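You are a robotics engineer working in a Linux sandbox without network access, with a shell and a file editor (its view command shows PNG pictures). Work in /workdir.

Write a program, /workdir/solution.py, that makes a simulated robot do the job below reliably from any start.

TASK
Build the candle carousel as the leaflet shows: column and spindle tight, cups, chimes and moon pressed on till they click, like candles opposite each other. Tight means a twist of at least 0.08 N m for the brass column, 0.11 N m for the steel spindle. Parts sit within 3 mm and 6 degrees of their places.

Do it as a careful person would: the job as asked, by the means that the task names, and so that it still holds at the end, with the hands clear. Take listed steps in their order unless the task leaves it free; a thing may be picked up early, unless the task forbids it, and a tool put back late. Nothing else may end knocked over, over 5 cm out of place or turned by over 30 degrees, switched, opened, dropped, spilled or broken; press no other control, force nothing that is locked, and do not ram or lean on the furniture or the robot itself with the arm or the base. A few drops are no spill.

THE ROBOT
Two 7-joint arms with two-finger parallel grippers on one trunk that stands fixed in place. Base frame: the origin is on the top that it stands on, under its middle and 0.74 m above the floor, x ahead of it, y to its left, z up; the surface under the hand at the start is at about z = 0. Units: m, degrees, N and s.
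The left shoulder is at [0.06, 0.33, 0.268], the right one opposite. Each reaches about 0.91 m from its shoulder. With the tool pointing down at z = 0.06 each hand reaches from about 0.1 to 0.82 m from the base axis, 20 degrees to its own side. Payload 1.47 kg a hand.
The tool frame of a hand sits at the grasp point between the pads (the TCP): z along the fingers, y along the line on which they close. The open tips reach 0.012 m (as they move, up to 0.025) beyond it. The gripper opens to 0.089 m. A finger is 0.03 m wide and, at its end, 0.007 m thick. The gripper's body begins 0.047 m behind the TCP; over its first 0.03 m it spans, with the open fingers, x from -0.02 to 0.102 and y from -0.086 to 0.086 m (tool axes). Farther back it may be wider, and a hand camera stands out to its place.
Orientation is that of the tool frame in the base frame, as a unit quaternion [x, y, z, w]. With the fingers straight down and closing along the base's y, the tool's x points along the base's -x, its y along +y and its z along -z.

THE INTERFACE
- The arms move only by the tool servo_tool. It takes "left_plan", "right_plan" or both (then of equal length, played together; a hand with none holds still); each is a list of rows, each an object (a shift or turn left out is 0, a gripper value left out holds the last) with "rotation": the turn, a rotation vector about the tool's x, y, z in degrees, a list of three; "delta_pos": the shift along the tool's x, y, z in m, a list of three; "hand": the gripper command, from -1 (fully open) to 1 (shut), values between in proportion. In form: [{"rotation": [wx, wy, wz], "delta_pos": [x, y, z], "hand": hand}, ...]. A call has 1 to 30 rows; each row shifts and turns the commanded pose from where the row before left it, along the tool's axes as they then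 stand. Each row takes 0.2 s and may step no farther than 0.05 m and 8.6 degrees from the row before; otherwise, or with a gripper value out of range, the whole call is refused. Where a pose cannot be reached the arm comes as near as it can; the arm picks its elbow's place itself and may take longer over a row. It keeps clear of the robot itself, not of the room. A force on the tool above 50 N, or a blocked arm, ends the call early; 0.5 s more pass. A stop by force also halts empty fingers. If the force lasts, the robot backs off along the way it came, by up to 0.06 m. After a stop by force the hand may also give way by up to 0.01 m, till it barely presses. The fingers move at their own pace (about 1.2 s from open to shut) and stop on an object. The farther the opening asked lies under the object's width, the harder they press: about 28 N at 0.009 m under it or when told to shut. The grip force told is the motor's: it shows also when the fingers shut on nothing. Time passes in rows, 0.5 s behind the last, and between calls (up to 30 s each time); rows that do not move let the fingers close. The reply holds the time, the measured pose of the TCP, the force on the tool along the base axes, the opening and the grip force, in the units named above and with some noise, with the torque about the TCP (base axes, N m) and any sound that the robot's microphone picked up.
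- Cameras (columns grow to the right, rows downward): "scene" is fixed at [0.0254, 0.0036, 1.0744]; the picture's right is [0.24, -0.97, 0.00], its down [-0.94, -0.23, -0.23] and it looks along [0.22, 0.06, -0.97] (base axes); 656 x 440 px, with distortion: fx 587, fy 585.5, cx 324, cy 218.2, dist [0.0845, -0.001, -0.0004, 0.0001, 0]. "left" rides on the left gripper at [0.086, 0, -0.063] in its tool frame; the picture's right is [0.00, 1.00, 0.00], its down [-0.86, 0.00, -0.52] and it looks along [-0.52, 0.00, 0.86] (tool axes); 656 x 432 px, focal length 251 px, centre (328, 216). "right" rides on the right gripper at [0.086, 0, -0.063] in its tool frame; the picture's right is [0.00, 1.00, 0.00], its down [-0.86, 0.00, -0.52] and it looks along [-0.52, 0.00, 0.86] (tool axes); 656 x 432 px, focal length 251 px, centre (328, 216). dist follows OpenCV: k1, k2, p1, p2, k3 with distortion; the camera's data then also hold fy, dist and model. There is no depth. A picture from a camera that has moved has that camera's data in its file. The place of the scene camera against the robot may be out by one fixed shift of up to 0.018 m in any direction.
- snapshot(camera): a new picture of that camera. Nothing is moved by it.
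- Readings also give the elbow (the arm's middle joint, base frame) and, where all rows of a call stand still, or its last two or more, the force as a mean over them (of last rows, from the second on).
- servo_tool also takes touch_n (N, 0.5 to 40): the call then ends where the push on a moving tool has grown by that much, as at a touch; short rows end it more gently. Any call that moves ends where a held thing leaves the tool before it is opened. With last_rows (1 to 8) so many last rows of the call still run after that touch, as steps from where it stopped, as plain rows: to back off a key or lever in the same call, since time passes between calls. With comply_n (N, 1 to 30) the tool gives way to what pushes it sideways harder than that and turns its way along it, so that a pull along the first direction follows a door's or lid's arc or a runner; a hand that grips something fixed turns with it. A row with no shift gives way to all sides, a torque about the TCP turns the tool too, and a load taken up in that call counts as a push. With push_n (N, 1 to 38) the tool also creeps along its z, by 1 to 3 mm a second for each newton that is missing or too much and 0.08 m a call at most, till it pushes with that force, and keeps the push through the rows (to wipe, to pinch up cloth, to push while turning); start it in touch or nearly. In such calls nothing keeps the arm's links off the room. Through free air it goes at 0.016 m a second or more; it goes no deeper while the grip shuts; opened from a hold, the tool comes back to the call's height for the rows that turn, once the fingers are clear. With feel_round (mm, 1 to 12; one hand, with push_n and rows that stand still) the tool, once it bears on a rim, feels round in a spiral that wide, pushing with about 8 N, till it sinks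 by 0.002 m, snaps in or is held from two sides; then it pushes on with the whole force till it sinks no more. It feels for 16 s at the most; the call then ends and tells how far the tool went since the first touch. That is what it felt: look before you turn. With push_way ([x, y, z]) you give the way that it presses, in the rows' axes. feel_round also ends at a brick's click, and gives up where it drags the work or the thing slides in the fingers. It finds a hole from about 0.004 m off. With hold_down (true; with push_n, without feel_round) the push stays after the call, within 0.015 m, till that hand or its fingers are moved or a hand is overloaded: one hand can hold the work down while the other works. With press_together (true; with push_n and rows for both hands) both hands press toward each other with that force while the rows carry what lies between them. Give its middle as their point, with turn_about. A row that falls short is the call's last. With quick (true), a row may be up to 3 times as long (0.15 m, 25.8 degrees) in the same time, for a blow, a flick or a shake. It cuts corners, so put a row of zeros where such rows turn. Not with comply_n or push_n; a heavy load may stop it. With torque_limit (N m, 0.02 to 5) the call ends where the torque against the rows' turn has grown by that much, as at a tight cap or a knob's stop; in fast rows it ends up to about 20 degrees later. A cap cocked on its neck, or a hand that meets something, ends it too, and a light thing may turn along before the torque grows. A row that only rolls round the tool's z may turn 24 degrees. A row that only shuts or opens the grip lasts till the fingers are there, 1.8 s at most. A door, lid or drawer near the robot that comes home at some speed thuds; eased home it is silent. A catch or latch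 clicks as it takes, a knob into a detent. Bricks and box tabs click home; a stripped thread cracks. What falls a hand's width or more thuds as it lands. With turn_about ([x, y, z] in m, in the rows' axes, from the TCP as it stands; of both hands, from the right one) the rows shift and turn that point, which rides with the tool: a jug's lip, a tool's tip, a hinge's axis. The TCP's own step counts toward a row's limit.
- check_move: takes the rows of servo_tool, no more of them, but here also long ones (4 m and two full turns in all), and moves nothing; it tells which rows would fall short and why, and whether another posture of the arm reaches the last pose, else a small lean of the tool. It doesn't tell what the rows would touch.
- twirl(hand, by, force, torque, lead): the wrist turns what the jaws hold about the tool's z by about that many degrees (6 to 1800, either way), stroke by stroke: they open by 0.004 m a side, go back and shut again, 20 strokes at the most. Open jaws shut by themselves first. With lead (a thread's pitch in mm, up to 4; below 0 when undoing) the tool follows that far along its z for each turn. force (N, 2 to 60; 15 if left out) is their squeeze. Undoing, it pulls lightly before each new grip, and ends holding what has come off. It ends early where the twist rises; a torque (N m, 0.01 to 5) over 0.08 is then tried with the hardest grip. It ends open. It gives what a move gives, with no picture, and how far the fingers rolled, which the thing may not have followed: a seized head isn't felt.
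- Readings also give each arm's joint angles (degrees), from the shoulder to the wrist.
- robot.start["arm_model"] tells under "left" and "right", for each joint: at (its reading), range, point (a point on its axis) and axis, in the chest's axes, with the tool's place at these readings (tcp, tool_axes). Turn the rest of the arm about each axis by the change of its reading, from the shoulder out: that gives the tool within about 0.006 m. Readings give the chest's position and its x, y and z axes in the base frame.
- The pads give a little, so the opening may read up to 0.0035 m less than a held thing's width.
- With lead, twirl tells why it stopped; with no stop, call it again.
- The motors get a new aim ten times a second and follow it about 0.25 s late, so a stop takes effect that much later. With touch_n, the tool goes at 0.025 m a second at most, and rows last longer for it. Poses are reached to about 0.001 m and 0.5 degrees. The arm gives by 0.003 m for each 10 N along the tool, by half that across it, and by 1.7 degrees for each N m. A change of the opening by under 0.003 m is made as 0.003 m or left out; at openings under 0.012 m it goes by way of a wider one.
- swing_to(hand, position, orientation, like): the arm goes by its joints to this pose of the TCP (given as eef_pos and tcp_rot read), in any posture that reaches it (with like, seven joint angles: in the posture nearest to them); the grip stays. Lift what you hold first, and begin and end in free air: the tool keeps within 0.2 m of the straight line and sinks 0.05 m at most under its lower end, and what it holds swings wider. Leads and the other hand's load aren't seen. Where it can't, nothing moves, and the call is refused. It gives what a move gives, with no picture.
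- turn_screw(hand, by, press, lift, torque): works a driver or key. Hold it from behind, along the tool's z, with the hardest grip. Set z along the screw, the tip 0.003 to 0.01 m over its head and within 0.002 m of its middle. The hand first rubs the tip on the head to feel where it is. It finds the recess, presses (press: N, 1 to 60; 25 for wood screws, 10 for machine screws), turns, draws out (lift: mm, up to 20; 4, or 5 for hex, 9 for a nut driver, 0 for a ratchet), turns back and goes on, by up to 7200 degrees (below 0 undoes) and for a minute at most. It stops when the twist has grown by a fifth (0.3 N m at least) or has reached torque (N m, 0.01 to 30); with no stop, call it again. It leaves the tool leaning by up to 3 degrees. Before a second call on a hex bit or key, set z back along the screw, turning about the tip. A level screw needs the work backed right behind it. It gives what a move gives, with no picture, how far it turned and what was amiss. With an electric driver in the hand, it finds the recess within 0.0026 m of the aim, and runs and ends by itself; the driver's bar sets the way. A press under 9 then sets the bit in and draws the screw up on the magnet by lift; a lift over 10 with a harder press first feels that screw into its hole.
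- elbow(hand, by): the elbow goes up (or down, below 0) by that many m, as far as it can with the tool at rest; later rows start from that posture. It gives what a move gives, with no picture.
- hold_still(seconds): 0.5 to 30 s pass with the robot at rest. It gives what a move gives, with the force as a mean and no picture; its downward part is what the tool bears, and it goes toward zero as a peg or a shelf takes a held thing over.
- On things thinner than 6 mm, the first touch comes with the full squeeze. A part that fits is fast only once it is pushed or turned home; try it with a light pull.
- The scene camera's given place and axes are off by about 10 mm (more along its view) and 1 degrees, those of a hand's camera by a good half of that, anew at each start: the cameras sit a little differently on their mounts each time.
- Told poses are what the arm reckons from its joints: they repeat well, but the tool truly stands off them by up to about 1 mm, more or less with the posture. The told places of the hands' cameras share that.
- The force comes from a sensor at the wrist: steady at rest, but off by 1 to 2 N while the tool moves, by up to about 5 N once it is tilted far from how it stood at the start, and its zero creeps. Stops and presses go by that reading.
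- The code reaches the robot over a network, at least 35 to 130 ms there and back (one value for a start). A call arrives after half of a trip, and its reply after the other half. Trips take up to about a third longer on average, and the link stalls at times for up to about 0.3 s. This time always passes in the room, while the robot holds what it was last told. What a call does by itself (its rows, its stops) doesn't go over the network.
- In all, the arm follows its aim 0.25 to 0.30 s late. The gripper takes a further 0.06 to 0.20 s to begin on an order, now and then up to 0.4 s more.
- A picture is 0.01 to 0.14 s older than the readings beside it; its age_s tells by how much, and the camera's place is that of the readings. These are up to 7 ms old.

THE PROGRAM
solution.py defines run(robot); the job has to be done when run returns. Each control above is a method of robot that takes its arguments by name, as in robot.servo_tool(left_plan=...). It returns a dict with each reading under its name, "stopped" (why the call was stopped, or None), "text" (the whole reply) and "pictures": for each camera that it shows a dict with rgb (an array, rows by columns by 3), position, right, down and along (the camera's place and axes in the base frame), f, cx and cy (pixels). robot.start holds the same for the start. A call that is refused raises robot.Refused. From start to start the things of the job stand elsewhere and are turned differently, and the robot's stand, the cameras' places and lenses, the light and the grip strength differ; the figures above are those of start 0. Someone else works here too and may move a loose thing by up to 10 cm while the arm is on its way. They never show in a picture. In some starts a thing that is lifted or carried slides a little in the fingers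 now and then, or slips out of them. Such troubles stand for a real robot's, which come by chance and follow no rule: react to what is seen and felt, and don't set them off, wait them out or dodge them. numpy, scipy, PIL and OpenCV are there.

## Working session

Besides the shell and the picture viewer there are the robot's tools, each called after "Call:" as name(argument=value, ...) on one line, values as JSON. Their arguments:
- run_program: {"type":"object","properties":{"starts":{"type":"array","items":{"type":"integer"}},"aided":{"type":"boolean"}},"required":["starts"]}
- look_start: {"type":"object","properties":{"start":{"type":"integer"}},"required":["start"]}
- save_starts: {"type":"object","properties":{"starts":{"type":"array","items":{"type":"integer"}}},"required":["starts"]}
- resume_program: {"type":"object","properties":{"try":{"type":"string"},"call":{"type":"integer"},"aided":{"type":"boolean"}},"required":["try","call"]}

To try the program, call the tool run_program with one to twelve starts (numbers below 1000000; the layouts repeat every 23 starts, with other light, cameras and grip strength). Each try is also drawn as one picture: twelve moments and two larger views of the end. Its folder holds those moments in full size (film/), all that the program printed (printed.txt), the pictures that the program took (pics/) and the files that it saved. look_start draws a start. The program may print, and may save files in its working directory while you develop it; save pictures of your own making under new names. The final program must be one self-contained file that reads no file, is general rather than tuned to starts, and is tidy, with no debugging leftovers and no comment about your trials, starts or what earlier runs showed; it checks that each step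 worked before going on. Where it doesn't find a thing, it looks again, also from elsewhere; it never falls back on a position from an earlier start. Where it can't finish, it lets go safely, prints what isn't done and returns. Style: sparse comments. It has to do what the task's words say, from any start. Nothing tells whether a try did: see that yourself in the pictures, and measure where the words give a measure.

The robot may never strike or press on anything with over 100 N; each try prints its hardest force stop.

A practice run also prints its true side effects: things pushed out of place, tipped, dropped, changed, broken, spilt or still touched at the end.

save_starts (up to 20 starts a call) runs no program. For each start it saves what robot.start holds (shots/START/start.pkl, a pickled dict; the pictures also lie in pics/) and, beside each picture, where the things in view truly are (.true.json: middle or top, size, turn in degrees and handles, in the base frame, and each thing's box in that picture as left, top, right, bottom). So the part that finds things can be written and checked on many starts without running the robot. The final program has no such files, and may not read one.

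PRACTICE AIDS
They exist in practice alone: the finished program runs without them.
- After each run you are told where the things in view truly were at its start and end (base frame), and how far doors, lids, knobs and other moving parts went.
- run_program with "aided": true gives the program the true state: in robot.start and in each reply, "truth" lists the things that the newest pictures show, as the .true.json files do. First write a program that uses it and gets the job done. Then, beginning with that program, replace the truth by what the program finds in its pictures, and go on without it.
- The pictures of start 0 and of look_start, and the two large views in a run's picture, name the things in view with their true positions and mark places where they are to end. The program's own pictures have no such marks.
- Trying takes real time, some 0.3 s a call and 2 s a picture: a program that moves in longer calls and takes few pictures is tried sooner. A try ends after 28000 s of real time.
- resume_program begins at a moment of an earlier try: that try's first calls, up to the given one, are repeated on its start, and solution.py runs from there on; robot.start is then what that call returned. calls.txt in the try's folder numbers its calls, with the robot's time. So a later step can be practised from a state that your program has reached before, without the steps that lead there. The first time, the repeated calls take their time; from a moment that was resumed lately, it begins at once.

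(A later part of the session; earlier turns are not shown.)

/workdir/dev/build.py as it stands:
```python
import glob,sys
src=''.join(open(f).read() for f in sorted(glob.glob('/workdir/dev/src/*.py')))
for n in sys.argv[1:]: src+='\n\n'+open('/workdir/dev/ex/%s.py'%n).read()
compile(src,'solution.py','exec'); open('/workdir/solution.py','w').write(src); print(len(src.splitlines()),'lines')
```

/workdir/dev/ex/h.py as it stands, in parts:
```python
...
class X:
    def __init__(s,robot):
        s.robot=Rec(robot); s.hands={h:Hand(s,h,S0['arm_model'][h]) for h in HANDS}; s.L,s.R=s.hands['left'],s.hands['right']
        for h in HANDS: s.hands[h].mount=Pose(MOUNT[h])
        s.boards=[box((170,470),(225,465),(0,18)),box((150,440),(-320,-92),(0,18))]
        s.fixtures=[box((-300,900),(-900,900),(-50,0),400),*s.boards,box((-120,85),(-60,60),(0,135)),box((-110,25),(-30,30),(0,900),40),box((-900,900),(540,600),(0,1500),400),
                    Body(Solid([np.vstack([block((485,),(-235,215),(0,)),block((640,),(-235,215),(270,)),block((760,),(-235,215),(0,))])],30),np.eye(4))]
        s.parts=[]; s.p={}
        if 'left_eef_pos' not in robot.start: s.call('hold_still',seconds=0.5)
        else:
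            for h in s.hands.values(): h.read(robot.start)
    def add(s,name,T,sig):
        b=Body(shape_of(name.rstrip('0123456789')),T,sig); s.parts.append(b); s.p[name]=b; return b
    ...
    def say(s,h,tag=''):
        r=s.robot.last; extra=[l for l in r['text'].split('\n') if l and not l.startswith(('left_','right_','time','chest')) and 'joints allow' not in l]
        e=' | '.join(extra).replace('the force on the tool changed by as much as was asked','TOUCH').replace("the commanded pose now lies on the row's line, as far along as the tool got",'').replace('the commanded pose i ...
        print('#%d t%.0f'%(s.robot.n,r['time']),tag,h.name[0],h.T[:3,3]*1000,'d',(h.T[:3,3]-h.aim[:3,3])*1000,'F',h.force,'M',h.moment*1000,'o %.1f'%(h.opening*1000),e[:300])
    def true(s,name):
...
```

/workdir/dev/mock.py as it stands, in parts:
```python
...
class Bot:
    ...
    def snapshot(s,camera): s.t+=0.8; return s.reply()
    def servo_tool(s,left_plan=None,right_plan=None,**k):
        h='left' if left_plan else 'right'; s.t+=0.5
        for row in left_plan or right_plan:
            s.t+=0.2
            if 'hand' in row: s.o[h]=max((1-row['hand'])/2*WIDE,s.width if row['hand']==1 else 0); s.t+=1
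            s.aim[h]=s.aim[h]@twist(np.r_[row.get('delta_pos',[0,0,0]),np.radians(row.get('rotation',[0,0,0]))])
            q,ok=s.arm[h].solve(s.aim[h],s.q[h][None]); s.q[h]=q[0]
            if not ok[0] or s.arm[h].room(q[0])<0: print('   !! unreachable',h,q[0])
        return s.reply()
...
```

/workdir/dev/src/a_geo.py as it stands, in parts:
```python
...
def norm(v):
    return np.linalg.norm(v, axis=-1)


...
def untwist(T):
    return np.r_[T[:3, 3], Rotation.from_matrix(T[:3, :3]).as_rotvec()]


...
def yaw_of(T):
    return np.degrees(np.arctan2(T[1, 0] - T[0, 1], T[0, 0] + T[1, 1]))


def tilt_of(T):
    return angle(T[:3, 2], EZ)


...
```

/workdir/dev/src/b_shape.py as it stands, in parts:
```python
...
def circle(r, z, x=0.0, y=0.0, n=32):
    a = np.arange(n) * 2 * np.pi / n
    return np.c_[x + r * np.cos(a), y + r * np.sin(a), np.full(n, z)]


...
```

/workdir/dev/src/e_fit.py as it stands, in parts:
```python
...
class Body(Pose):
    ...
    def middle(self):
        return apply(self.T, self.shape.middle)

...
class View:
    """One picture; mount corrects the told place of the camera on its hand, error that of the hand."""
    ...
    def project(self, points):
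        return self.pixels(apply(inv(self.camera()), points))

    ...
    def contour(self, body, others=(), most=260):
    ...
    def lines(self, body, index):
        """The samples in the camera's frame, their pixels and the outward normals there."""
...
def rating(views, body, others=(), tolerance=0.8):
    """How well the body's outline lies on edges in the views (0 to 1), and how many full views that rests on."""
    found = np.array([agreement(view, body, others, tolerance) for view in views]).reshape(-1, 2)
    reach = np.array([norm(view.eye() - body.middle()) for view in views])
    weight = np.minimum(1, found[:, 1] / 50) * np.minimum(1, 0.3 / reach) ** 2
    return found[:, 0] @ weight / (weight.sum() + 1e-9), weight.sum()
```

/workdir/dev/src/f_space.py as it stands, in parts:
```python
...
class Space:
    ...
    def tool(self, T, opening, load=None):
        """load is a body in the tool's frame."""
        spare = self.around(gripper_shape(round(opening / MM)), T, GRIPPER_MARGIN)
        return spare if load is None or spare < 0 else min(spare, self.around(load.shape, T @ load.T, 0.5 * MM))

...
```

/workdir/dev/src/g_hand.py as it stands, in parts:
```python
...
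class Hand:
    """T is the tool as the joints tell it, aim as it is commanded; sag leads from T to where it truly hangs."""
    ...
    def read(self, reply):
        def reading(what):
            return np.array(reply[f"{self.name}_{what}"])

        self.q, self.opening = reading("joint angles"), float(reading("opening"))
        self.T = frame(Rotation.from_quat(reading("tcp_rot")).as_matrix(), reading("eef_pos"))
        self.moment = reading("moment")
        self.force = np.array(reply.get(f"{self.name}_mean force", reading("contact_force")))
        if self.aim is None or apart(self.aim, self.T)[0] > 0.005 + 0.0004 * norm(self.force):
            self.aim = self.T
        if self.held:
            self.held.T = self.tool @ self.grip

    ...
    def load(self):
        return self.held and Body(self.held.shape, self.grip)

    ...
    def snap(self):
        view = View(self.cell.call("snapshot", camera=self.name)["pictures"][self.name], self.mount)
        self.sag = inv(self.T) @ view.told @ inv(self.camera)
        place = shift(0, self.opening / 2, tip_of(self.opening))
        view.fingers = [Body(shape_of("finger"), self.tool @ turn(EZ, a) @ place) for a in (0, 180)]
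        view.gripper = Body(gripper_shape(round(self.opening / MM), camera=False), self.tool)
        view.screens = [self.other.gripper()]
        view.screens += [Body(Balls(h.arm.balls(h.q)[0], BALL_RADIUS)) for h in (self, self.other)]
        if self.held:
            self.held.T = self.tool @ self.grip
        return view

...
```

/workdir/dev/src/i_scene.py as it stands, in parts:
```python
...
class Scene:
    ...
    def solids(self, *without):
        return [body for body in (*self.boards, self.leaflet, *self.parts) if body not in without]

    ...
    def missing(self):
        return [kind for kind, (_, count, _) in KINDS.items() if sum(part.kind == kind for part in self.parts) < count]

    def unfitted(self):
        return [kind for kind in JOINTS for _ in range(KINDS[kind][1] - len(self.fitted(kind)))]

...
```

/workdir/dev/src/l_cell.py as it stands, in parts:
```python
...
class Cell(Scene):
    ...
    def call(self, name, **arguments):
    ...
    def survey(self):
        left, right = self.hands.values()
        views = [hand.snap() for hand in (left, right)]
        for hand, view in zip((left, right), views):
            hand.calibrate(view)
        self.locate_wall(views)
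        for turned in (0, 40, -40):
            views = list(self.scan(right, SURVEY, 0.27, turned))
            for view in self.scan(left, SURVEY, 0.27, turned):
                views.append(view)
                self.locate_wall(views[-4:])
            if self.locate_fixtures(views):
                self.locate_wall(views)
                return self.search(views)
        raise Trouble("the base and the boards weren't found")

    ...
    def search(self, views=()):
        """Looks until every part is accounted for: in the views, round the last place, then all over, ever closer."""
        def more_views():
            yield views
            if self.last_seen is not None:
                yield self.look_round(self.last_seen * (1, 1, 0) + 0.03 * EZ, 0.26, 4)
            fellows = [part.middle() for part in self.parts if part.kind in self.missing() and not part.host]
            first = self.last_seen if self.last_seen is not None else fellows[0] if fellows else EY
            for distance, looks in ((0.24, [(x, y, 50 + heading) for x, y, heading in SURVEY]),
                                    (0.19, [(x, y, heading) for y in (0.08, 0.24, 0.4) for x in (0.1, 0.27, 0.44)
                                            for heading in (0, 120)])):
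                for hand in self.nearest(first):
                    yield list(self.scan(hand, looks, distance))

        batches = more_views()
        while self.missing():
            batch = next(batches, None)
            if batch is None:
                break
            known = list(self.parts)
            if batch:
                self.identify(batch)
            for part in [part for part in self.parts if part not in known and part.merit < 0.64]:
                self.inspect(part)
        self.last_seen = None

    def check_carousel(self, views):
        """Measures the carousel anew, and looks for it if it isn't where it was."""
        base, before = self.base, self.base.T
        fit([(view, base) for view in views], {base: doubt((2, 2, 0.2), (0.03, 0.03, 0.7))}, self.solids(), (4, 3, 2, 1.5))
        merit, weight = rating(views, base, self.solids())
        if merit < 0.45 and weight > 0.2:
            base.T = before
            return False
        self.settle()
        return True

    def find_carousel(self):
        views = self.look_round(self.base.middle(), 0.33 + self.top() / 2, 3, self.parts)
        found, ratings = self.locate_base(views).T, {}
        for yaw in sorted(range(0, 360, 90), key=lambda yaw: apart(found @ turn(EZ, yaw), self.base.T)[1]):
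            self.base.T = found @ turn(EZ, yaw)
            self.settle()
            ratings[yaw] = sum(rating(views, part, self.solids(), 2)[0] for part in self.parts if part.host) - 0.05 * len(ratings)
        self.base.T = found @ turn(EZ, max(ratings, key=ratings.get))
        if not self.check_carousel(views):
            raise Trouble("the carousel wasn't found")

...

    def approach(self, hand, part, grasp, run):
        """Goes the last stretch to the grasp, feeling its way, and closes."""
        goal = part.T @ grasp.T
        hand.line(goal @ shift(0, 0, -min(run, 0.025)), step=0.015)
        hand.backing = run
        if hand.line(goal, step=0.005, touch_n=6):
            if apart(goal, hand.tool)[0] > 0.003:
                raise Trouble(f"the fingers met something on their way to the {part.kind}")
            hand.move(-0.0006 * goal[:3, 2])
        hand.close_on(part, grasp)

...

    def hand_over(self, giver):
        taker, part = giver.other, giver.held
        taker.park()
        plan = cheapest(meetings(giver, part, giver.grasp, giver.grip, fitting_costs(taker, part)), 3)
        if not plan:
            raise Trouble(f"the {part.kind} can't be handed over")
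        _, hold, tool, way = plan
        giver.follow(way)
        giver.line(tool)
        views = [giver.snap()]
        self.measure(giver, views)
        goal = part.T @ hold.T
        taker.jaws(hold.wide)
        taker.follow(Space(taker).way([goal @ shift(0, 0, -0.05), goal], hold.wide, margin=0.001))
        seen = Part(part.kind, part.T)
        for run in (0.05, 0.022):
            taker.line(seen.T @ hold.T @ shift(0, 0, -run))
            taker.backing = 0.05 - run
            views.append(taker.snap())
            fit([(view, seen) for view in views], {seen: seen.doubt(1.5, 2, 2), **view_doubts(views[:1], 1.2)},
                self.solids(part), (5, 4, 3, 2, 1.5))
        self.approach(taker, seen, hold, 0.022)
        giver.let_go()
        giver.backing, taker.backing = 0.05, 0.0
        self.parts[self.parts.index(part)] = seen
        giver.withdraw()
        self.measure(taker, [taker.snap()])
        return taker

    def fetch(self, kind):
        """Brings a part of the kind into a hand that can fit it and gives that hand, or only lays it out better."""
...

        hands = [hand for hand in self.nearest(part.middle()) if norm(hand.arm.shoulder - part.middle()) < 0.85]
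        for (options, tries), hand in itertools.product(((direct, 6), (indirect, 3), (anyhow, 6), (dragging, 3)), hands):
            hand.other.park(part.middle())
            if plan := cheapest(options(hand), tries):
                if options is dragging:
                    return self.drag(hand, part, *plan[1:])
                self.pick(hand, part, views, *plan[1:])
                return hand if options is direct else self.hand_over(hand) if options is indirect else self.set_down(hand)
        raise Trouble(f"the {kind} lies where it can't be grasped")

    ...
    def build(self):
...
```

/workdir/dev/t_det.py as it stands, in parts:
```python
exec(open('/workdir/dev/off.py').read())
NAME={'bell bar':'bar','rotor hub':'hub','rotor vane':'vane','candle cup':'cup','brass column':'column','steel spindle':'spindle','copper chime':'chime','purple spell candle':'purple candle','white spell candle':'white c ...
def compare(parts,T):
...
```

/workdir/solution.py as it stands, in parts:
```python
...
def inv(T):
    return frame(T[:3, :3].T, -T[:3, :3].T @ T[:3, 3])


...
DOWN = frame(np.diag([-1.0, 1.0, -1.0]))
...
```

```bash
cd /workdir; ls runs/025_start4/pics | grep png | tr '\n' ' '; python3 - <<'E'
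import pickle
L=pickle.load(open('/workdir/runs/025_start4/log.pkl','rb'))
print(L[0][3].keys()); print(L[0][3]['text'][:1200])
E
ls runs; cat runs/023*/calls.txt | tail -3; ls runs/023*/pics | head
```

```text
000_left.png 000_right.png 000_scene.png 003_right.png 006_right.png 008_right.png 010_right.png 013_right.png 016_right.png 018_right.png 021_right.png 023_right.png 028_left.png 031_left.png 033_left.png 035_left.png 038_left.png 041_left.png 043_left.png dict_keys(['stopped', 'text', 'time', 'left_eef_pos', 'left_tcp_rot', 'left_contact_force', 'left_moment', 'left_opening', 'left_gripper_force', 'left_joint angles', 'left_elbow', 'right_eef_pos', 'right_tcp_rot', 'right_contact_force', 'right_moment', 'right_opening', 'right_gripper_force', 'right_joint angles', 'right_elbow', 'chest position', 'chest axes', 'truth'])
time: 2.0
left_eef_pos: [0.2996, 0.33, 0.3]
left_tcp_rot: [0.259, 0.966, -0.001, 0.0]
left_contact_force: [0.2, 0.6, -0.1]
left_moment: [-0.08, 0.04, 0.01]
left_opening: 0.0887
left_gripper_force: 0.1
left_joint angles: [-13.1, -49.1, 8.5, 143.7, 6.5, 85.2, 142.0]
left_elbow: [-0.1209, 0.2802, 0.4989]
right_eef_pos: [0.388, -0.0541, 0.3136]
right_tcp_rot: [0.0, 1.0, 0.0, 0.0]
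right_contact_force: [0.0, 0.0, 0.1]
right_moment: [0.0, 0.01, 0.0]
right_opening: 0.0887
right_gripper_force: 0.0
right_joint angles: [36.0, -9.9, 3.7, 113.5, 0.7, 76.4, -140.5]
right_elbow: [0.059, -0.327, 0.5661]
chest position: [0.0, 0.0001, 0.268]
chest axes: [[1.0, 0.0001, 0.0], [-0.0001, 1.0, 0.0], [0.0, 0.0, 1.0]]
002_start1
004_start0
005_start0
006_start0
007_start0
008_start0
009_start0
010_start0
011_start0
012_start0
013_start0
014_start0
015_start0
016_start0
017_start0
018_start0
019_start0
020_start0
021_start0
022_start0
023_start0
024_start0
024_start1
024_start2
024_start3
025_start10
025_start13
025_start14
025_start16
025_start17
025_start19
025_start20
025_start22
025_start4
025_start5
025_start6
025_start7
805 1112.2 s servo_tool
806 1113.2 s servo_tool
807 1114.4 s servo_tool
727_right.json
727_right.png
```

```bash
cd /workdir; cat > dev/ex/pk.py <<'E'
import pickle,io,os,time,traceback,glob
_G=globals(); _KEYS={}
def _keyed(name):
    f=_G[name]
    def g(*a,**k):
        r=f(*a,**k); _KEYS[id(r)]=(name,a,k); return r
    _G[name]=g
_keyed('shape_of'); _keyed('gripper_shape')
class _P(pickle.Pickler):
    def persistent_id(s,o):
        if isinstance(o,type) and _G.get(o.__name__) is o and o.__module__==Cell.__module__: return ('class',o.__name__)
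        if id(o) in _KEYS and isinstance(o,Solid): return ('call',)+_KEYS[id(o)]
        if type(o).__name__=='Rec': return ('robot',)
        if isinstance(o,np.ndarray) and o.ndim==3 and o.shape[0]>400 and id(o) in _FILES: return ('rgb',_FILES[id(o)])
_FILES={}
class _U(pickle.Unpickler):
    robot=None; cache={}
    def persistent_load(s,p):
        if p[0]=='class': return _G[p[1]]
        if p[0]=='call': return _G[p[1]](*p[2],**p[3])
        if p[0]=='robot': return s.robot
        if p[0]=='rgb':
            a=cv2.GaussianBlur(cv2.imread(p[1])[:,:,::-1].astype(np.float32),(0,0),0.6); _FILES[id(a)]=p[1]; return a
def dump(o,f):
    with open(f,'wb') as h: _P(h,4).dump(o)
def load(pat,robot=None):
    u=_U(open(sorted(glob.glob(pat if pat[0]=='/' else '/workdir/runs/'+pat))[0],'rb')); u.robot=robot; return u.load()
def pr(T): return '[%.1f %.1f %.1f] y%.1f t%.1f'%(*(T[:3,3]*1000),yaw_of(T),tilt_of(T))
def dv(A,B): return '[%.1f %.1f %.1f | %.1f %.1f %.1f]'%tuple(untwist(inv(A)@B)*np.r_[[1000]*3,[57.3]*3])
def overlay(view,bodies,others=(),centre=None,half=70,scale=3):
    c=view.project(bodies[0].middle()) if centre is None else np.array(centre,float)
    o=np.round(np.clip(c,0,view.size)-half); M=np.array([[scale,0,-o[0]*scale],[0,scale,-o[1]*scale]],float)
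    im=cv2.warpAffine(view.rgb[:,:,::-1].copy(),M,(int(2*half*scale),)*2,flags=cv2.INTER_CUBIC)
    im=(255*np.clip(im/255,0,1)**0.8).astype(np.uint8)
    for b in bodies:
        idx,outer=view.contour(b,list(others)+list(bodies),200)
        if len(idx)==0: continue
        _,uv,n=view.lines(b,idx)
        for p,k in zip((uv-o)*scale,outer>0.5): cv2.circle(im,(int(p[0]*8),int(p[1]*8)),7,(255,0,0) if k else (0,160,0),-1,cv2.LINE_AA,3)
    return cv2.rotate(im,cv2.ROTATE_180)
E
cat > dev/ex/dbg.py <<'E'
np.set_printoptions(precision=1,suppress=True,linewidth=200)
os.makedirs('raw',exist_ok=True); os.makedirs('ev',exist_ok=True)
_LOG=open('log.txt','w',buffering=1); _R=None
def log(*a): print('#%d t%.0f'%(_R.n,_R.t),*a,file=_LOG)
_print=print
def print(*a,**k):
    _print(*a,**k)
    if not k: log('PRINT',*a)
class Rec:
    def __init__(s,robot): s.r=robot; s.Refused=robot.Refused; s.start=robot.start; s.n=0; s.t=robot.start.get('time',0); s.last=robot.start; s.truth=robot.start.get('truth'); s.seen=set()
    def __getattr__(s,name):
        def f(**k):
            try: r=getattr(s.r,name)(**k)
            except s.r.Refused as e:
                log('REFUSED',name,k.get('hand'),str(e)[:70],np.round(k.get('like',0)),'from',np.round(s.last.get(k.get('hand','')+'_joint angles',0))); raise
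            s.n+=1; s.t=r.get('time',s.t)
            if name not in s.seen: s.seen.add(name); log('keys',name,list(r.keys()))
            if name=='snapshot':
                s.truth=r.get('truth'); s.file=os.path.abspath('raw/%04d.png'%s.n); cv2.imwrite(s.file,r['pictures'][k['camera']]['rgb'][:,:,::-1],[cv2.IMWRITE_PNG_COMPRESSION,1]); log('  . snap',k['camera'])
            else:
                s.last=r; h=k.get('hand') or ('left' if 'left_plan' in k else 'right')
                extra=[l for l in r['text'].split('\n') if l and not l.startswith(('left_','right_','time','chest')) and 'joints allow' not in l]
                e=' | '.join(extra).replace('the force on the tool changed by as much as was asked','TOUCH').replace("the commanded pose now lies on the row's line, as far along as the tool got",'').replace('the commanded pose is now the measured one','=')
                q=np.array(r[h+'_joint angles'])
                log('  .',name[:5],h[0],np.array(r[h+'_eef_pos'])*1000,'F',np.array(r.get(h+'_mean force',r[h+'_contact_force'])),'Mz %.2f'%r[h+'_moment'][2],'o %.1f'%(r[h+'_opening']*1000),
                    ('q %s off %.0f'%(q.round().astype(int),np.abs(q-k['like']).max()) if 'like' in k else ''),*(['!!',e[:300]] if e else []))
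            return r
        return f
NAMES={'bar':'bell bar','hub':'hub','base':'base'}
def true_of(part):
    ts=[t for t in (_R.truth or []) if (part.kind.split()[0] in t['name'])]
    if not ts: return ''
    t=min(ts,key=lambda t:norm(np.array(t['centre'])-part.middle())); return 'TRUE d%s y%s t%s'%((part.middle()-t['centre'])*1000,t['yaw'],t['tilt'])
_vi=View.__init__
def _init(s,p,m): _vi(s,p,m); _FILES[id(s.rgb)]=_R.file
View.__init__=_init
def traced(cls,name,after=None,keep=False):
    f=getattr(cls,name)
    def g(s,*a,**k):
        if keep: dump((s,a,k),'ev/%04d_%s.pkl'%(_R.n,name))
        brief=[getattr(x,'name',None) or getattr(x,'kind',None) or (x if isinstance(x,str) else '') for x in (s,*a)]
        log('>',name,*filter(None,brief)); c=time.process_time()
        try: r=f(s,*a,**k)
        except Trouble as e: log('< %s TROUBLE'%name,e); raise
        c=time.process_time()-c
        if after: log('<',name,after(r,s,*a,**k),'cpu %.1f'%c if c>1 else '')
        return r
    setattr(cls,name,g)
def _parts(s): return ''.join('\n      %s %s m%.2f %s'%(p.kind,pr(p.T),p.merit,true_of(p)) for p in s.parts)
traced(Cell,'survey',lambda r,s:'wall %.3f missing %s'%(s.wall.shape.corners[:,1].min(),s.missing())+_parts(s))
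traced(Cell,'search',lambda r,s,*a:s.missing())
traced(Scene,'identify',lambda r,s,v:'%d views, missing %s'%(len(v),s.missing()),True)
traced(Scene,'locate_fixtures',lambda r,s,v:r,True)
traced(Cell,'inspect',lambda r,s,p:'%d views m%.2f'%(len(r[1]),p.merit)+(' -> %s m%.2f moved %s %s'%(pr(r[0].T),r[0].merit,dv(p.T,r[0].T),true_of(r[0])) if r[0] else ' GONE'))
traced(Cell,'fetch',lambda r,s,k:r and r.name,True)
traced(Cell,'pick',lambda r,s,h,p,v,g,*a:'grasp %s w%.1f fam %s lean %.0f'%(g.centre*1000,g.width*1000,g.family,tilt_of(h.T@inv(DOWN))),True)
for _n in ('hand_over','set_down','drag','bring','place','recheck','find_carousel','recover','screw','approach'): traced(Cell,_n,None,_n in('place','hand_over'))
traced(Cell,'check_carousel',lambda r,s,v:'%s %s %.2f/%.2f'%(r,pr(s.base.T),*rating(v,s.base,s.solids())),True)
traced(Cell,'measure',lambda r,s,h,v,host=None,e=():'%.2f slid %s'%(r,dv(inv(h.grasp.T),h.grip))+(' host %s %.2f'%(pr(host.T),rating([*v,*e],host,s.solids())[0]) if host else ''),True)
traced(Cell,'insert',lambda r,s,h,host,seat,o:'%s left %s'%(r,(h.tool[:3,3]-(host.T@seat@inv(h.grip))[:3,3])*1000),True)
traced(Cell,'sits',lambda r,s,p,v:'%s %s %.2f %s'%(r,pr(p.T),rating(v,p,s.solids())[0],true_of(p)),True)
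_travel=Hand.travel
def _tr(s,way):
    c=time.process_time(); r=_travel(s,way)
    if not r or time.process_time()-c>3: log('travel',s.name,r,'cpu %.1f'%(time.process_time()-c))
    return r
Hand.travel=_tr
_run=run
RESUME=STOP=None
def run(robot):
    global _R
    _R=Rec(robot); t=time.time(); cells=[]; init=Cell.__init__
    def made(s,r):
        if RESUME:
            c,a,k=load(RESUME,_R); s.__dict__.update(c.__dict__)
            for h in s.hands.values(): h.cell=s; h.aim=None
            s.call('hold_still',seconds=0.5); s.survey=lambda:None
        else: init(s,r)
        if STOP:
            un=s.unfitted; fetch=s.fetch
            def f(kind):
                if kind==STOP: raise SystemExit
                return fetch(kind)
            Cell.fetch,old=(lambda s,kind:old(s,kind) if kind!=STOP else 1/0),Cell.fetch
        cells.append(s)
    Cell.__init__=made
    try: _run(_R)
    except Exception as e: print('ERR',repr(e),[(f.name,f.lineno) for f in traceback.extract_tb(e.__traceback__) if f.name not in 'fg'][-6:])
    print('end: unfitted',len(cells[0].unfitted()),'calls',_R.n,'t %.0f wall %.0f cpu %.0f'%(_R.t,time.time()-t,time.process_time()))
E
python3 - <<'E'
p='/workdir/dev/build.py'; s=open(p).read()
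s=s.replace("for n in sys.argv[1:]: src+='\\n\\n'+open('/workdir/dev/ex/%s.py'%n).read()","for n in sys.argv[1:]: src+='\\n\\n'+(n+'\\n' if '=' in n else open('/workdir/dev/ex/%s.py'%n).read())")
open(p,'w').write(s)
p='/workdir/dev/ex/dbg.py'; s=open(p).read()
s=s.replace("""            un=s.unfitted; fetch=s.fetch
            def f(kind):
                if kind==STOP: raise SystemExit
                return fetch(kind)
            Cell.fetch,old=(lambda s,kind:old(s,kind) if kind!=STOP else 1/0),Cell.fetch
""","""            old=Cell.fetch; Cell.fetch=lambda s,kind:old(s,kind) if kind!=STOP else 1/0
""")
s=s.replace("s.survey=lambda:None","Cell.survey=lambda s:None")
open(p,'w').write(s)
E
python3 dev/build.py pk dbg "STOP='cup'"
```

```text
2276 lines
```

Call:
run_program(starts=[2,7,10], aided=true)

```text
start 2: the program ran to its end; ended at 4348 s after 2176 calls; force stops 0; side effects: none; picture: runs/026_start2/film.png
truly, at the start (base frame, m): carousel base middle [0.335, -0.08, 0.013], turned 13.0 degrees; purple spell candle middle [0.244, 0.282, 0.054], turned -87.0 degrees; white spell candle middle [0.314, 0.285, 0.054], turned -87.0 degrees; purple spell candle middle [0.384, 0.289, 0.054], turned -87.0 degrees; white spell candle middle [0.454, 0.292, 0.054], turned -87.0 degrees; bell bar middle [0.197, -0.24, 0.01], turned 64.0 degrees; rotor hub middle [0.402, -0.253, 0.035], turned 66.0 degrees; rotor vane middle [0.302, -0.423, 0.02], turned -90.0 degrees; rotor vane middle [0.36, -0.423, 0.02], turned -90.0 degrees; rotor vane middle [0.418, -0.423, 0.02], turned -90.0 degrees; rotor vane middle [0.476, -0.423, 0.02], turned -90.0 degrees; candle cup middle [0.248, 0.207, 0.032], turned -87.0 degrees; candle cup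 middle [0.318, 0.21, 0.032], turned -87.0 degrees; candle cup middle [0.388, 0.214, 0.032], turned -87.0 degrees; candle cup middle [0.458, 0.217, 0.032], turned -87.0 degrees; brass column middle [0.427, 0.136, 0.058], turned -87.0 degrees
truly, at the end (base frame, m): carousel base middle [0.335, -0.08, 0.013], turned 13.0 degrees; purple spell candle middle [0.244, 0.282, 0.054], turned -87.0 degrees; white spell candle middle [0.314, 0.285, 0.054], turned -87.0 degrees; purple spell candle middle [0.384, 0.289, 0.054], turned -87.0 degrees; white spell candle middle [0.454, 0.292, 0.054], turned -87.0 degrees; bell bar middle [0.335, -0.08, 0.099], turned 104.0 degrees; rotor hub middle [0.402, -0.253, 0.035], turned 66.0 degrees; rotor vane middle [0.302, -0.423, 0.02], turned -90.0 degrees; rotor vane middle [0.36, -0.423, 0.02], turned -90.0 degrees; rotor vane middle [0.418, -0.423, 0.02], turned -90.0 degrees; rotor vane middle [0.476, -0.423, 0.02], turned -90.0 degrees; candle cup middle [0.248, 0.207, 0.032], turned -87.0 degrees; candle cup middle [0.318, 0.21, 0.032], turned -87.0 degrees; candle cup middle [0.388, 0.214, 0.032], turned -87.0 degrees; candle cup middle [0.458, 0.217, 0.032], turned -87.0 degrees; brass column middle [0.335, -0.08, 0.064], turned -95.0 degrees
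spindle: the spindle didn't get tight; trying again
spindle: no spindle was found; trying again
spindle: no spindle was found; trying again
spindle: no spindle was found; trying again
spindle: no spindle was found; trying again
spindle: no spindle was found; trying again
spindle: no spindle was found; trying again
Giving up: the left hand was stopped: stopped (left hand): the arm was blocked; the commanded pose is now the measured one. Not fitted: spindle, chime, chime, cup, cup, cup, cup, purple candle, purple candle, white candle, white candle, hub, vane, vane, vane, vane, vane, moon.
end: unfitted 18 calls 2172 t 4348 wall 4118 cpu 584

start 7: the program ran to its end; ended at 892 s after 499 calls; force stops 0; side effects: none; picture: runs/026_start7/film.png
truly, at the start (base frame, m): carousel base middle [0.287, 0.082, 0.013], turned -94.0 degrees; white spell candle middle [0.275, 0.416, 0.054], turned -90.0 degrees; purple spell candle middle [0.345, 0.416, 0.054], turned -90.0 degrees; white spell candle middle [0.415, 0.416, 0.054], turned -90.0 degrees; bell bar middle [0.179, -0.079, 0.024], turned -54.0 degrees; rotor hub middle [0.363, -0.153, 0.035], turned 157.0 degrees; rotor vane middle [0.064, -0.195, 0.01], turned 70.0 degrees; rotor vane middle [0.176, -0.184, 0.014], turned -2.0 degrees; rotor vane middle [0.31, -0.273, 0.02], turned -90.0 degrees; rotor vane middle [0.368, -0.273, 0.02], turned -90.0 degrees; rotor vane middle [0.426, -0.273, 0.02], turned -90.0 degrees; candle cup middle [0.205, 0.341, 0.032], turned -90.0 degrees; candle cup middle [0.275, 0.341, 0.032], turned -90.0 degrees; candle cup middle [0.345, 0.341, 0.032], turned -90.0 degrees; candle cup middle [0.415, 0.341, 0.032], turned -90.0 degrees; brass column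 middle [0.38, 0.261, 0.058], turned -90.0 degrees
truly, at the end (base frame, m): carousel base middle [0.286, 0.082, 0.013], turned -94.0 degrees; purple spell candle middle [0.205, 0.416, 0.054], turned -90.0 degrees; white spell candle middle [0.275, 0.416, 0.054], turned -90.0 degrees; purple spell candle middle [0.345, 0.416, 0.054], turned -90.0 degrees; white spell candle middle [0.415, 0.416, 0.054], turned -90.0 degrees; bell bar middle [0.287, 0.082, 0.099], turned -95.0 degrees; rotor vane middle [0.064, -0.195, 0.01], turned 70.0 degrees; rotor vane middle [0.176, -0.184, 0.014], turned -2.0 degrees; rotor vane middle [0.426, -0.273, 0.02], turned -90.0 degrees; candle cup middle [0.205, 0.341, 0.032], turned -90.0 degrees; candle cup middle [0.275, 0.341, 0.032], turned -90.0 degrees; candle cup middle [0.345, 0.341, 0.032], turned -90.0 degrees; candle cup middle [0.415, 0.341, 0.032], turned -90.0 degrees; brass column middle [0.286, 0.082, 0.064], turned -92.0 degrees; steel spindle middle [0.286, 0.082, 0.14], turned -117.0 degrees; copper chime middle [0.283, 0.041, 0.112], turned -90.0 degrees
ERR ZeroDivisionError('division by zero') [('run', 2271), ('run', 2138), ('build', 2123), ('<lambda>', 2268)]
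end: unfitted 15 calls 499 t 892 wall 995 cpu 92

start 10: the program ran to its end; ended at 610 s after 392 calls; force stops 0; side effects: none; picture: runs/026_start10/film.png
truly, at the start (base frame, m): carousel base middle [0.303, -0.074, 0.013], turned 148.0 degrees; purple spell candle middle [0.25, 0.271, 0.054], turned -90.0 degrees; white spell candle middle [0.32, 0.271, 0.054], turned -90.0 degrees; purple spell candle middle [0.39, 0.271, 0.054], turned -90.0 degrees; white spell candle middle [0.46, 0.271, 0.054], turned -90.0 degrees; bell bar middle [0.219, -0.285, 0.028], turned 135.0 degrees; rotor hub middle [0.465, -0.244, 0.035], turned -72.0 degrees; rotor vane middle [0.299, -0.484, 0.013], turned -2.0 degrees; rotor vane middle [0.36, -0.423, 0.02], turned -90.0 degrees; rotor vane middle [0.418, -0.423, 0.02], turned -90.0 degrees; rotor vane middle [0.508, -0.391, 0.014], turned 98.0 degrees; candle cup middle [0.25, 0.196, 0.032], turned -90.0 degrees; candle cup middle [0.32, 0.196, 0.032], turned -90.0 degrees; candle cup middle [0.39, 0.196, 0.032], turned -90.0 degrees; candle cup middle [0.46, 0.196, 0.032], turned -90.0 degrees; brass column middle [0.426, 0.116, 0.058], turned -90.0 degrees
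truly, at the end (base frame, m): carousel base middle [0.303, -0.074, 0.013], turned 147.0 degrees; purple spell candle middle [0.25, 0.271, 0.054], turned -90.0 degrees; white spell candle middle [0.32, 0.271, 0.054], turned -90.0 degrees; purple spell candle middle [0.39, 0.271, 0.054], turned -90.0 degrees; white spell candle middle [0.46, 0.271, 0.054], turned -90.0 degrees; bell bar middle [0.303, -0.074, 0.099], turned 148.0 degrees; rotor hub middle [0.465, -0.244, 0.035], turned -72.0 degrees; rotor vane middle [0.04, -0.443, 0.01], turned -33.0 degrees; rotor vane middle [0.299, -0.484, 0.013], turned -2.0 degrees; rotor vane middle [0.36, -0.423, 0.02], turned -90.0 degrees; rotor vane middle [0.418, -0.423, 0.02], turned -90.0 degrees; rotor vane middle [0.508, -0.391, 0.014], turned 98.0 degrees; candle cup middle [0.25, 0.196, 0.032], turned -90.0 degrees; candle cup middle [0.32, 0.196, 0.032], turned -90.0 degrees; candle cup middle [0.39, 0.196, 0.032], turned -90.0 degrees; candle cup middle [0.46, 0.196, 0.032], turned -90.0 degrees
ERR ZeroDivisionError('division by zero') [('run', 2271), ('run', 2138), ('build', 2123), ('<lambda>', 2268)]
end: unfitted 15 calls 389 t 610 wall 756 cpu 34
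```

```bash
cd /workdir; grep -v '  \. ' runs/026_start10/log.txt | cut -c1-220
```

```text
#0 t0 > survey
#1 t0 keys snapshot ['stopped', 'text', 'taken', 'truth', 'pictures']
#3 t7 keys swing_to ['stopped', 'text', 'time', 'left_eef_pos', 'left_tcp_rot', 'left_contact_force', 'left_moment', 'left_opening', 'left_gripper_force', 'left_joint angles', 'left_elbow', 'right_eef_pos', 'right_tcp_ro
#47 t85 > locate_fixtures
#47 t85 < locate_fixtures True cpu 2.6
#47 t85 > search
#47 t85 > identify
#47 t85 < identify 18 views, missing [] cpu 14.9
#47 t85 < search [] cpu 14.9
#47 t85 < survey wall 0.514 missing []
      base [303.4 -73.3 -0.1] y58.0 t0.0 m0.00 TRUE d[0.4 0.7 0.5] y148.0 t0
      hub [465.6 -243.5 17.4] y126.3 t0.4 m0.83 TRUE d[ 0.5  0.5 -0.9] y-72.0 t0
      cup [250.5 195.6 17.3] y-69.7 t0.5 m0.80 TRUE d[ 0.6 -0.2 -0.9] y-90.0 t0
      cup [460.6 196.5 17.0] y10.0 t0.1 m0.81 TRUE d[ 0.6  0.5 -1.3] y-90.0 t0
      cup [320.4 196.1 17.8] y90.8 t0.7 m0.83 TRUE d[ 0.5  0.1 -0.4] y-90.0 t0
      column [425.2 116.7 6.6] y1.8 t0.8 m0.77 
      cup [390.7 196.4 17.6] y-178.6 t0.5 m0.81 TRUE d[ 0.6  0.3 -0.6] y-90.0 t0
      moon [441.5 -323.2 26.5] y16.7 t99.9 m0.79 
      chime [340.3 -328.5 17.8] y66.5 t1.5 m0.89 
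      chime [315.4 -268.5 17.3] y45.6 t1.6 m0.89 
      purple candle [390.1 271.2 2.9] y-13.0 t0.2 m0.89 TRUE d[0.3 0.2 5.6] y-90.0 t0
      purple candle [250.4 270.7 3.4] y-73.2 t0.1 m0.88 TRUE d[ 0.4 -0.2  6. ] y-90.0 t0
      bar [219.5 -284.6 18.2] y-45.1 t1.0 m0.83 TRUE d[ 0.4  0.3 -1. ] y135.0 t0
      vane [511.8 -424.7 14.1] y96.8 t25.4 m0.80 TRUE d[-0.2  0.2 -0.5] y98.0 t29
      vane [360.6 -388.7 20.6] y-90.0 t2.8 m0.80 TRUE d[ 0.7 -0.1  5.7] y-90.0 t3
      vane [418.2 -388.3 19.9] y-89.9 t3.8 m0.75 TRUE d[0.6 0.3 5.4] y-90.0 t3
      white candle [320.0 270.4 3.7] y37.4 t0.5 m0.70 TRUE d[ 0.2 -0.1  6.3] y-90.0 t0
      white candle [459.5 271.2 3.4] y39.0 t0.7 m0.83 TRUE d[0.2 0.4 6.1] y-90.0 t0
      vane [265.3 -483.1 13.4] y-1.2 t16.7 m0.74 TRUE d[ 0.5  0.2 -0.1] y-2.0 t19
      vane [12.0 -424.9 2.3] y-43.8 t88.3 m0.74 TRUE d[ 0.2 -0.  -1.3] y-33.0 t90
      spindle [316.0 116.0 6.5] y66.3 t0.4 m0.72  cpu 19.9
#47 t85 > fetch column
#47 t85 > inspect column
#51 t109 < inspect 2 views m0.77 -> [425.6 116.8 8.9] y62.1 t0.4 m0.70 moved [0.4 0.1 2.3 | -0.3 -0.4 60.3]  
#51 t109 > pick left column
#52 t112 keys servo_tool ['stopped', 'text', 'time', 'left_eef_pos', 'left_tcp_rot', 'left_contact_force', 'left_mean force', 'left_moment', 'left_opening', 'left_gripper_force', 'left_joint angles', 'left_elbow', 'right
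#55 t114 > approach left column
#61 t121 > measure left
#61 t121 < measure 0.86 slid [0.2 -1.7 -0.4 | -1.0 -0.4 0.0] 
#61 t121 < pick grasp [ 0.  0. 62.] w17.7 fam (0, -1) lean 1 
#61 t121 < fetch left 
#61 t121 > place left
#61 t121 > bring left
#63 t123 > check_carousel
#63 t123 < check_carousel True [303.8 -73.8 0.0] y58.0 t0.0 0.93/1.00 
#63 t123 > measure left base
#63 t123 < measure 0.90 slid [0.2 -1.6 -0.3 | -0.9 -0.4 0.1] host [303.8 -73.8 0.3] y58.0 t0.0 0.94 
#65 t125 > measure left base
#65 t125 < measure 0.85 slid [0.2 -1.6 -0.2 | -1.0 -0.3 0.2] host [303.8 -74.0 0.2] y58.0 t0.1 0.92 
#65 t125 > insert left base
#67 t129 < insert True left [-0.2  0.2  4. ] 
#67 t129 > screw left column
#111 t211 > sits column
#111 t211 < sits True [303.8 -74.0 14.2] y58.0 t0.1 0.54  
#111 t211 > fetch bar
#111 t211 > inspect bar
#122 t225 < inspect 2 views m0.83 -> [219.1 -284.3 17.2] y-45.1 t1.9 m0.60 moved [-0.5 -0.1 -1.0 | 0.8 0.2 -0.0] TRUE d[-0.1  0.5 -2. ] y135.0 t0 
#122 t225 > pick right bar
#129 t235 > approach right bar
#135 t242 > measure right
#135 t242 < measure 0.79 slid [-0.0 -0.0 0.4 | 0.2 -0.2 0.2] 
#135 t242 < pick grasp [0.  0.  7.5] w17.6 fam (0, -1) lean 1 
#135 t242 < fetch right cpu 1.2
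#135 t242 > place right
#135 t242 > bring right
#135 t242 REFUSED swing_to right it found no way there; nothing moved [ 51. -25. -11. 151.  81.  -3.  -4.] from [ 69. -33. -35. 155. 157. -56. -83.]
#136 t244 REFUSED swing_to right it found no way there; nothing moved [ 51. -25. -11. 151.  81.  -3.  -4.] from [ 60. -29. -23. 153. 120. -29. -44.]
#138 t247 REFUSED swing_to right it found no way there; nothing moved [ 33. -17.  13. 147.   5.  50.  75.] from [ 51. -25. -11. 151.  81.  -3.  -4.]
#141 t250 > check_carousel
#141 t250 < check_carousel True [302.6 -72.4 0.1] y58.0 t0.1 0.92/1.00 
#141 t250 > measure right column
#141 t250 < measure 0.78 slid [-0.2 0.0 0.2 | 0.3 0.1 0.2] host [302.7 -72.5 14.2] y58.0 t0.4 0.84 
#143 t251 > measure right column
#143 t251 < measure 0.77 slid [-0.3 -0.0 0.1 | 0.5 0.2 0.1] host [302.7 -72.4 14.1] y58.0 t0.5 0.84 
#143 t251 > insert right column
#145 t257 < insert True left [0.9 0.3 0.3] 
#149 t261 > sits bar
#149 t261 < sits True [302.6 -72.4 89.1] y-32.0 t0.1 0.73 TRUE d[-0.5  0.7 -1. ] y148.0 t0 
#149 t261 > fetch spindle
#149 t261 > inspect spindle
#157 t273 < inspect 2 views m0.72 -> [315.8 116.1 8.2] y66.3 t0.5 m0.66 moved [-0.0 0.1 1.7 | 0.6 0.5 0.0]  
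#157 t273 > pick left spindle
#162 t278 > approach left spindle
#168 t285 > measure left
#168 t285 < measure 0.77 slid [1.8 -0.1 -1.0 | -0.0 -0.0 -0.0] 
#168 t285 < pick grasp [ 0.  0. 29.] w16.1 fam (0, 1) lean 1 
#168 t285 < fetch left cpu 1.0
#168 t285 > place left
#168 t285 > bring left
#170 t287 > check_carousel
#170 t287 < check_carousel True [303.5 -73.2 0.3] y57.9 t0.1 0.92/1.00 
#170 t287 > measure left bar
#170 t287 < measure 0.75 slid [2.5 0.1 -2.3 | 0.2 0.9 0.0] host [303.7 -72.9 89.7] y-32.1 t0.1 0.76 
#172 t288 > measure left bar
#172 t288 < measure 0.77 slid [2.6 0.1 -2.5 | 0.2 2.2 0.0] host [303.8 -72.9 89.8] y-32.0 t0.1 0.78 
#172 t288 > insert left bar
#174 t293 < insert True left [0.7 0.1 5.4] 
#174 t293 > screw left spindle
#230 t410 > sits spindle
#230 t410 < sits True [303.4 -73.1 103.6] y-32.0 t0.1 0.71  
#230 t410 > fetch chime
#230 t410 > inspect chime
#239 t424 < inspect 2 views m0.89 -> [315.5 -268.1 17.0] y45.6 t1.1 m0.76 moved [0.3 0.2 -0.3 | 1.8 -1.0 0.0]  
#239 t424 > pick right chime
#244 t430 > approach right chime
#250 t437 > measure right
#250 t437 < measure 0.89 slid [0.1 0.4 0.6 | 2.2 -0.6 0.0] 
#250 t437 < pick grasp [ 0.  0. 22.] w12.3 fam (0, -1) lean 1 
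#250 t437 < fetch right cpu 1.0
#250 t437 > place right
#250 t437 > bring right
#252 t439 > check_carousel
#252 t439 < check_carousel True [303.1 -72.3 0.3] y58.0 t0.1 0.91/0.91 
#252 t439 > measure right bar
#252 t439 < measure 0.85 slid [-0.0 0.3 0.8 | 2.7 -0.7 -0.1] host [302.8 -72.6 89.3] y-32.8 t0.1 0.69 
#254 t442 > measure right bar
#254 t442 < measure 0.89 slid [-0.3 -0.6 1.8 | 2.2 -0.3 -0.1] host [302.8 -72.4 89.2] y-32.4 t0.0 0.69 
#254 t442 > insert right bar
#297 t496 < insert False left [ 0.4 -0.3 15.5] 
#300 t499 > measure right bar
#300 t499 < measure 0.86 slid [-0.3 -0.7 0.3 | -2.0 0.9 -0.1] host [302.8 -73.0 89.7] y-32.2 t0.1 0.80 
#300 t499 > insert right bar
#320 t525 < insert True left [ 0.5 -0.1 -0.4] 
#326 t531 > sits chime
#326 t531 < sits True [337.8 -94.0 96.0] y-32.2 t0.1 0.65  
#326 t531 > fetch chime
#326 t531 > inspect chime
#333 t539 < inspect 2 views m0.89 GONE 
#333 t539 > search
#333 t539 > identify
#333 t539 < identify 2 views, missing [] cpu 3.6
#333 t539 > inspect chime
#341 t551 < inspect 2 views m0.46 -> [273.3 -332.9 17.3] y-146.5 t1.4 m0.73 moved [2.9 0.8 -0.5 | 0.9 -3.1 -0.0]  
#341 t551 < search [] cpu 3.9
#341 t551 > inspect chime
#353 t568 < inspect 2 views m0.73 -> [272.7 -332.7 17.0] y-146.5 t1.8 m0.74 moved [0.4 -0.5 -0.3 | 0.0 -0.4 0.0]  
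#353 t568 > pick right chime
#357 t572 > approach right chime
#363 t580 > measure right
#363 t580 < measure 0.81 slid [0.9 0.6 -0.6 | 0.5 -0.6 -0.3] 
#363 t580 < pick grasp [ 0.  0. 22.] w12.3 fam (0, -1) lean 1 
#363 t580 < fetch right cpu 5.4
#363 t580 > place right
#363 t580 > bring right
#365 t582 > check_carousel
#365 t582 < check_carousel True [302.7 -73.0 0.3] y57.7 t0.1 0.92/0.92 
#365 t582 > measure right bar
#365 t582 < measure 0.91 slid [0.8 0.4 -0.8 | -0.3 0.5 -0.4] host [302.4 -73.0 89.4] y-30.6 t0.0 0.79 
#367 t583 > measure right bar
#367 t583 < measure 0.91 slid [0.4 0.4 -0.4 | 0.1 1.0 -0.4] host [302.4 -72.9 89.2] y-30.7 t0.0 0.86 
#367 t583 > insert right bar
#385 t607 < insert True left [ 0.5  0.1 -0.3] 
#389 t610 > sits chime
#389 t610 < sits True [267.4 -52.0 96.0] y-30.7 t0.1 0.59  
#389 t610 PRINT ERR ZeroDivisionError('division by zero') [('run', 2271), ('run', 2138), ('build', 2123), ('<lambda>', 2268)]
#389 t610 PRINT end: unfitted 15 calls 389 t 610 wall 756 cpu 34
```

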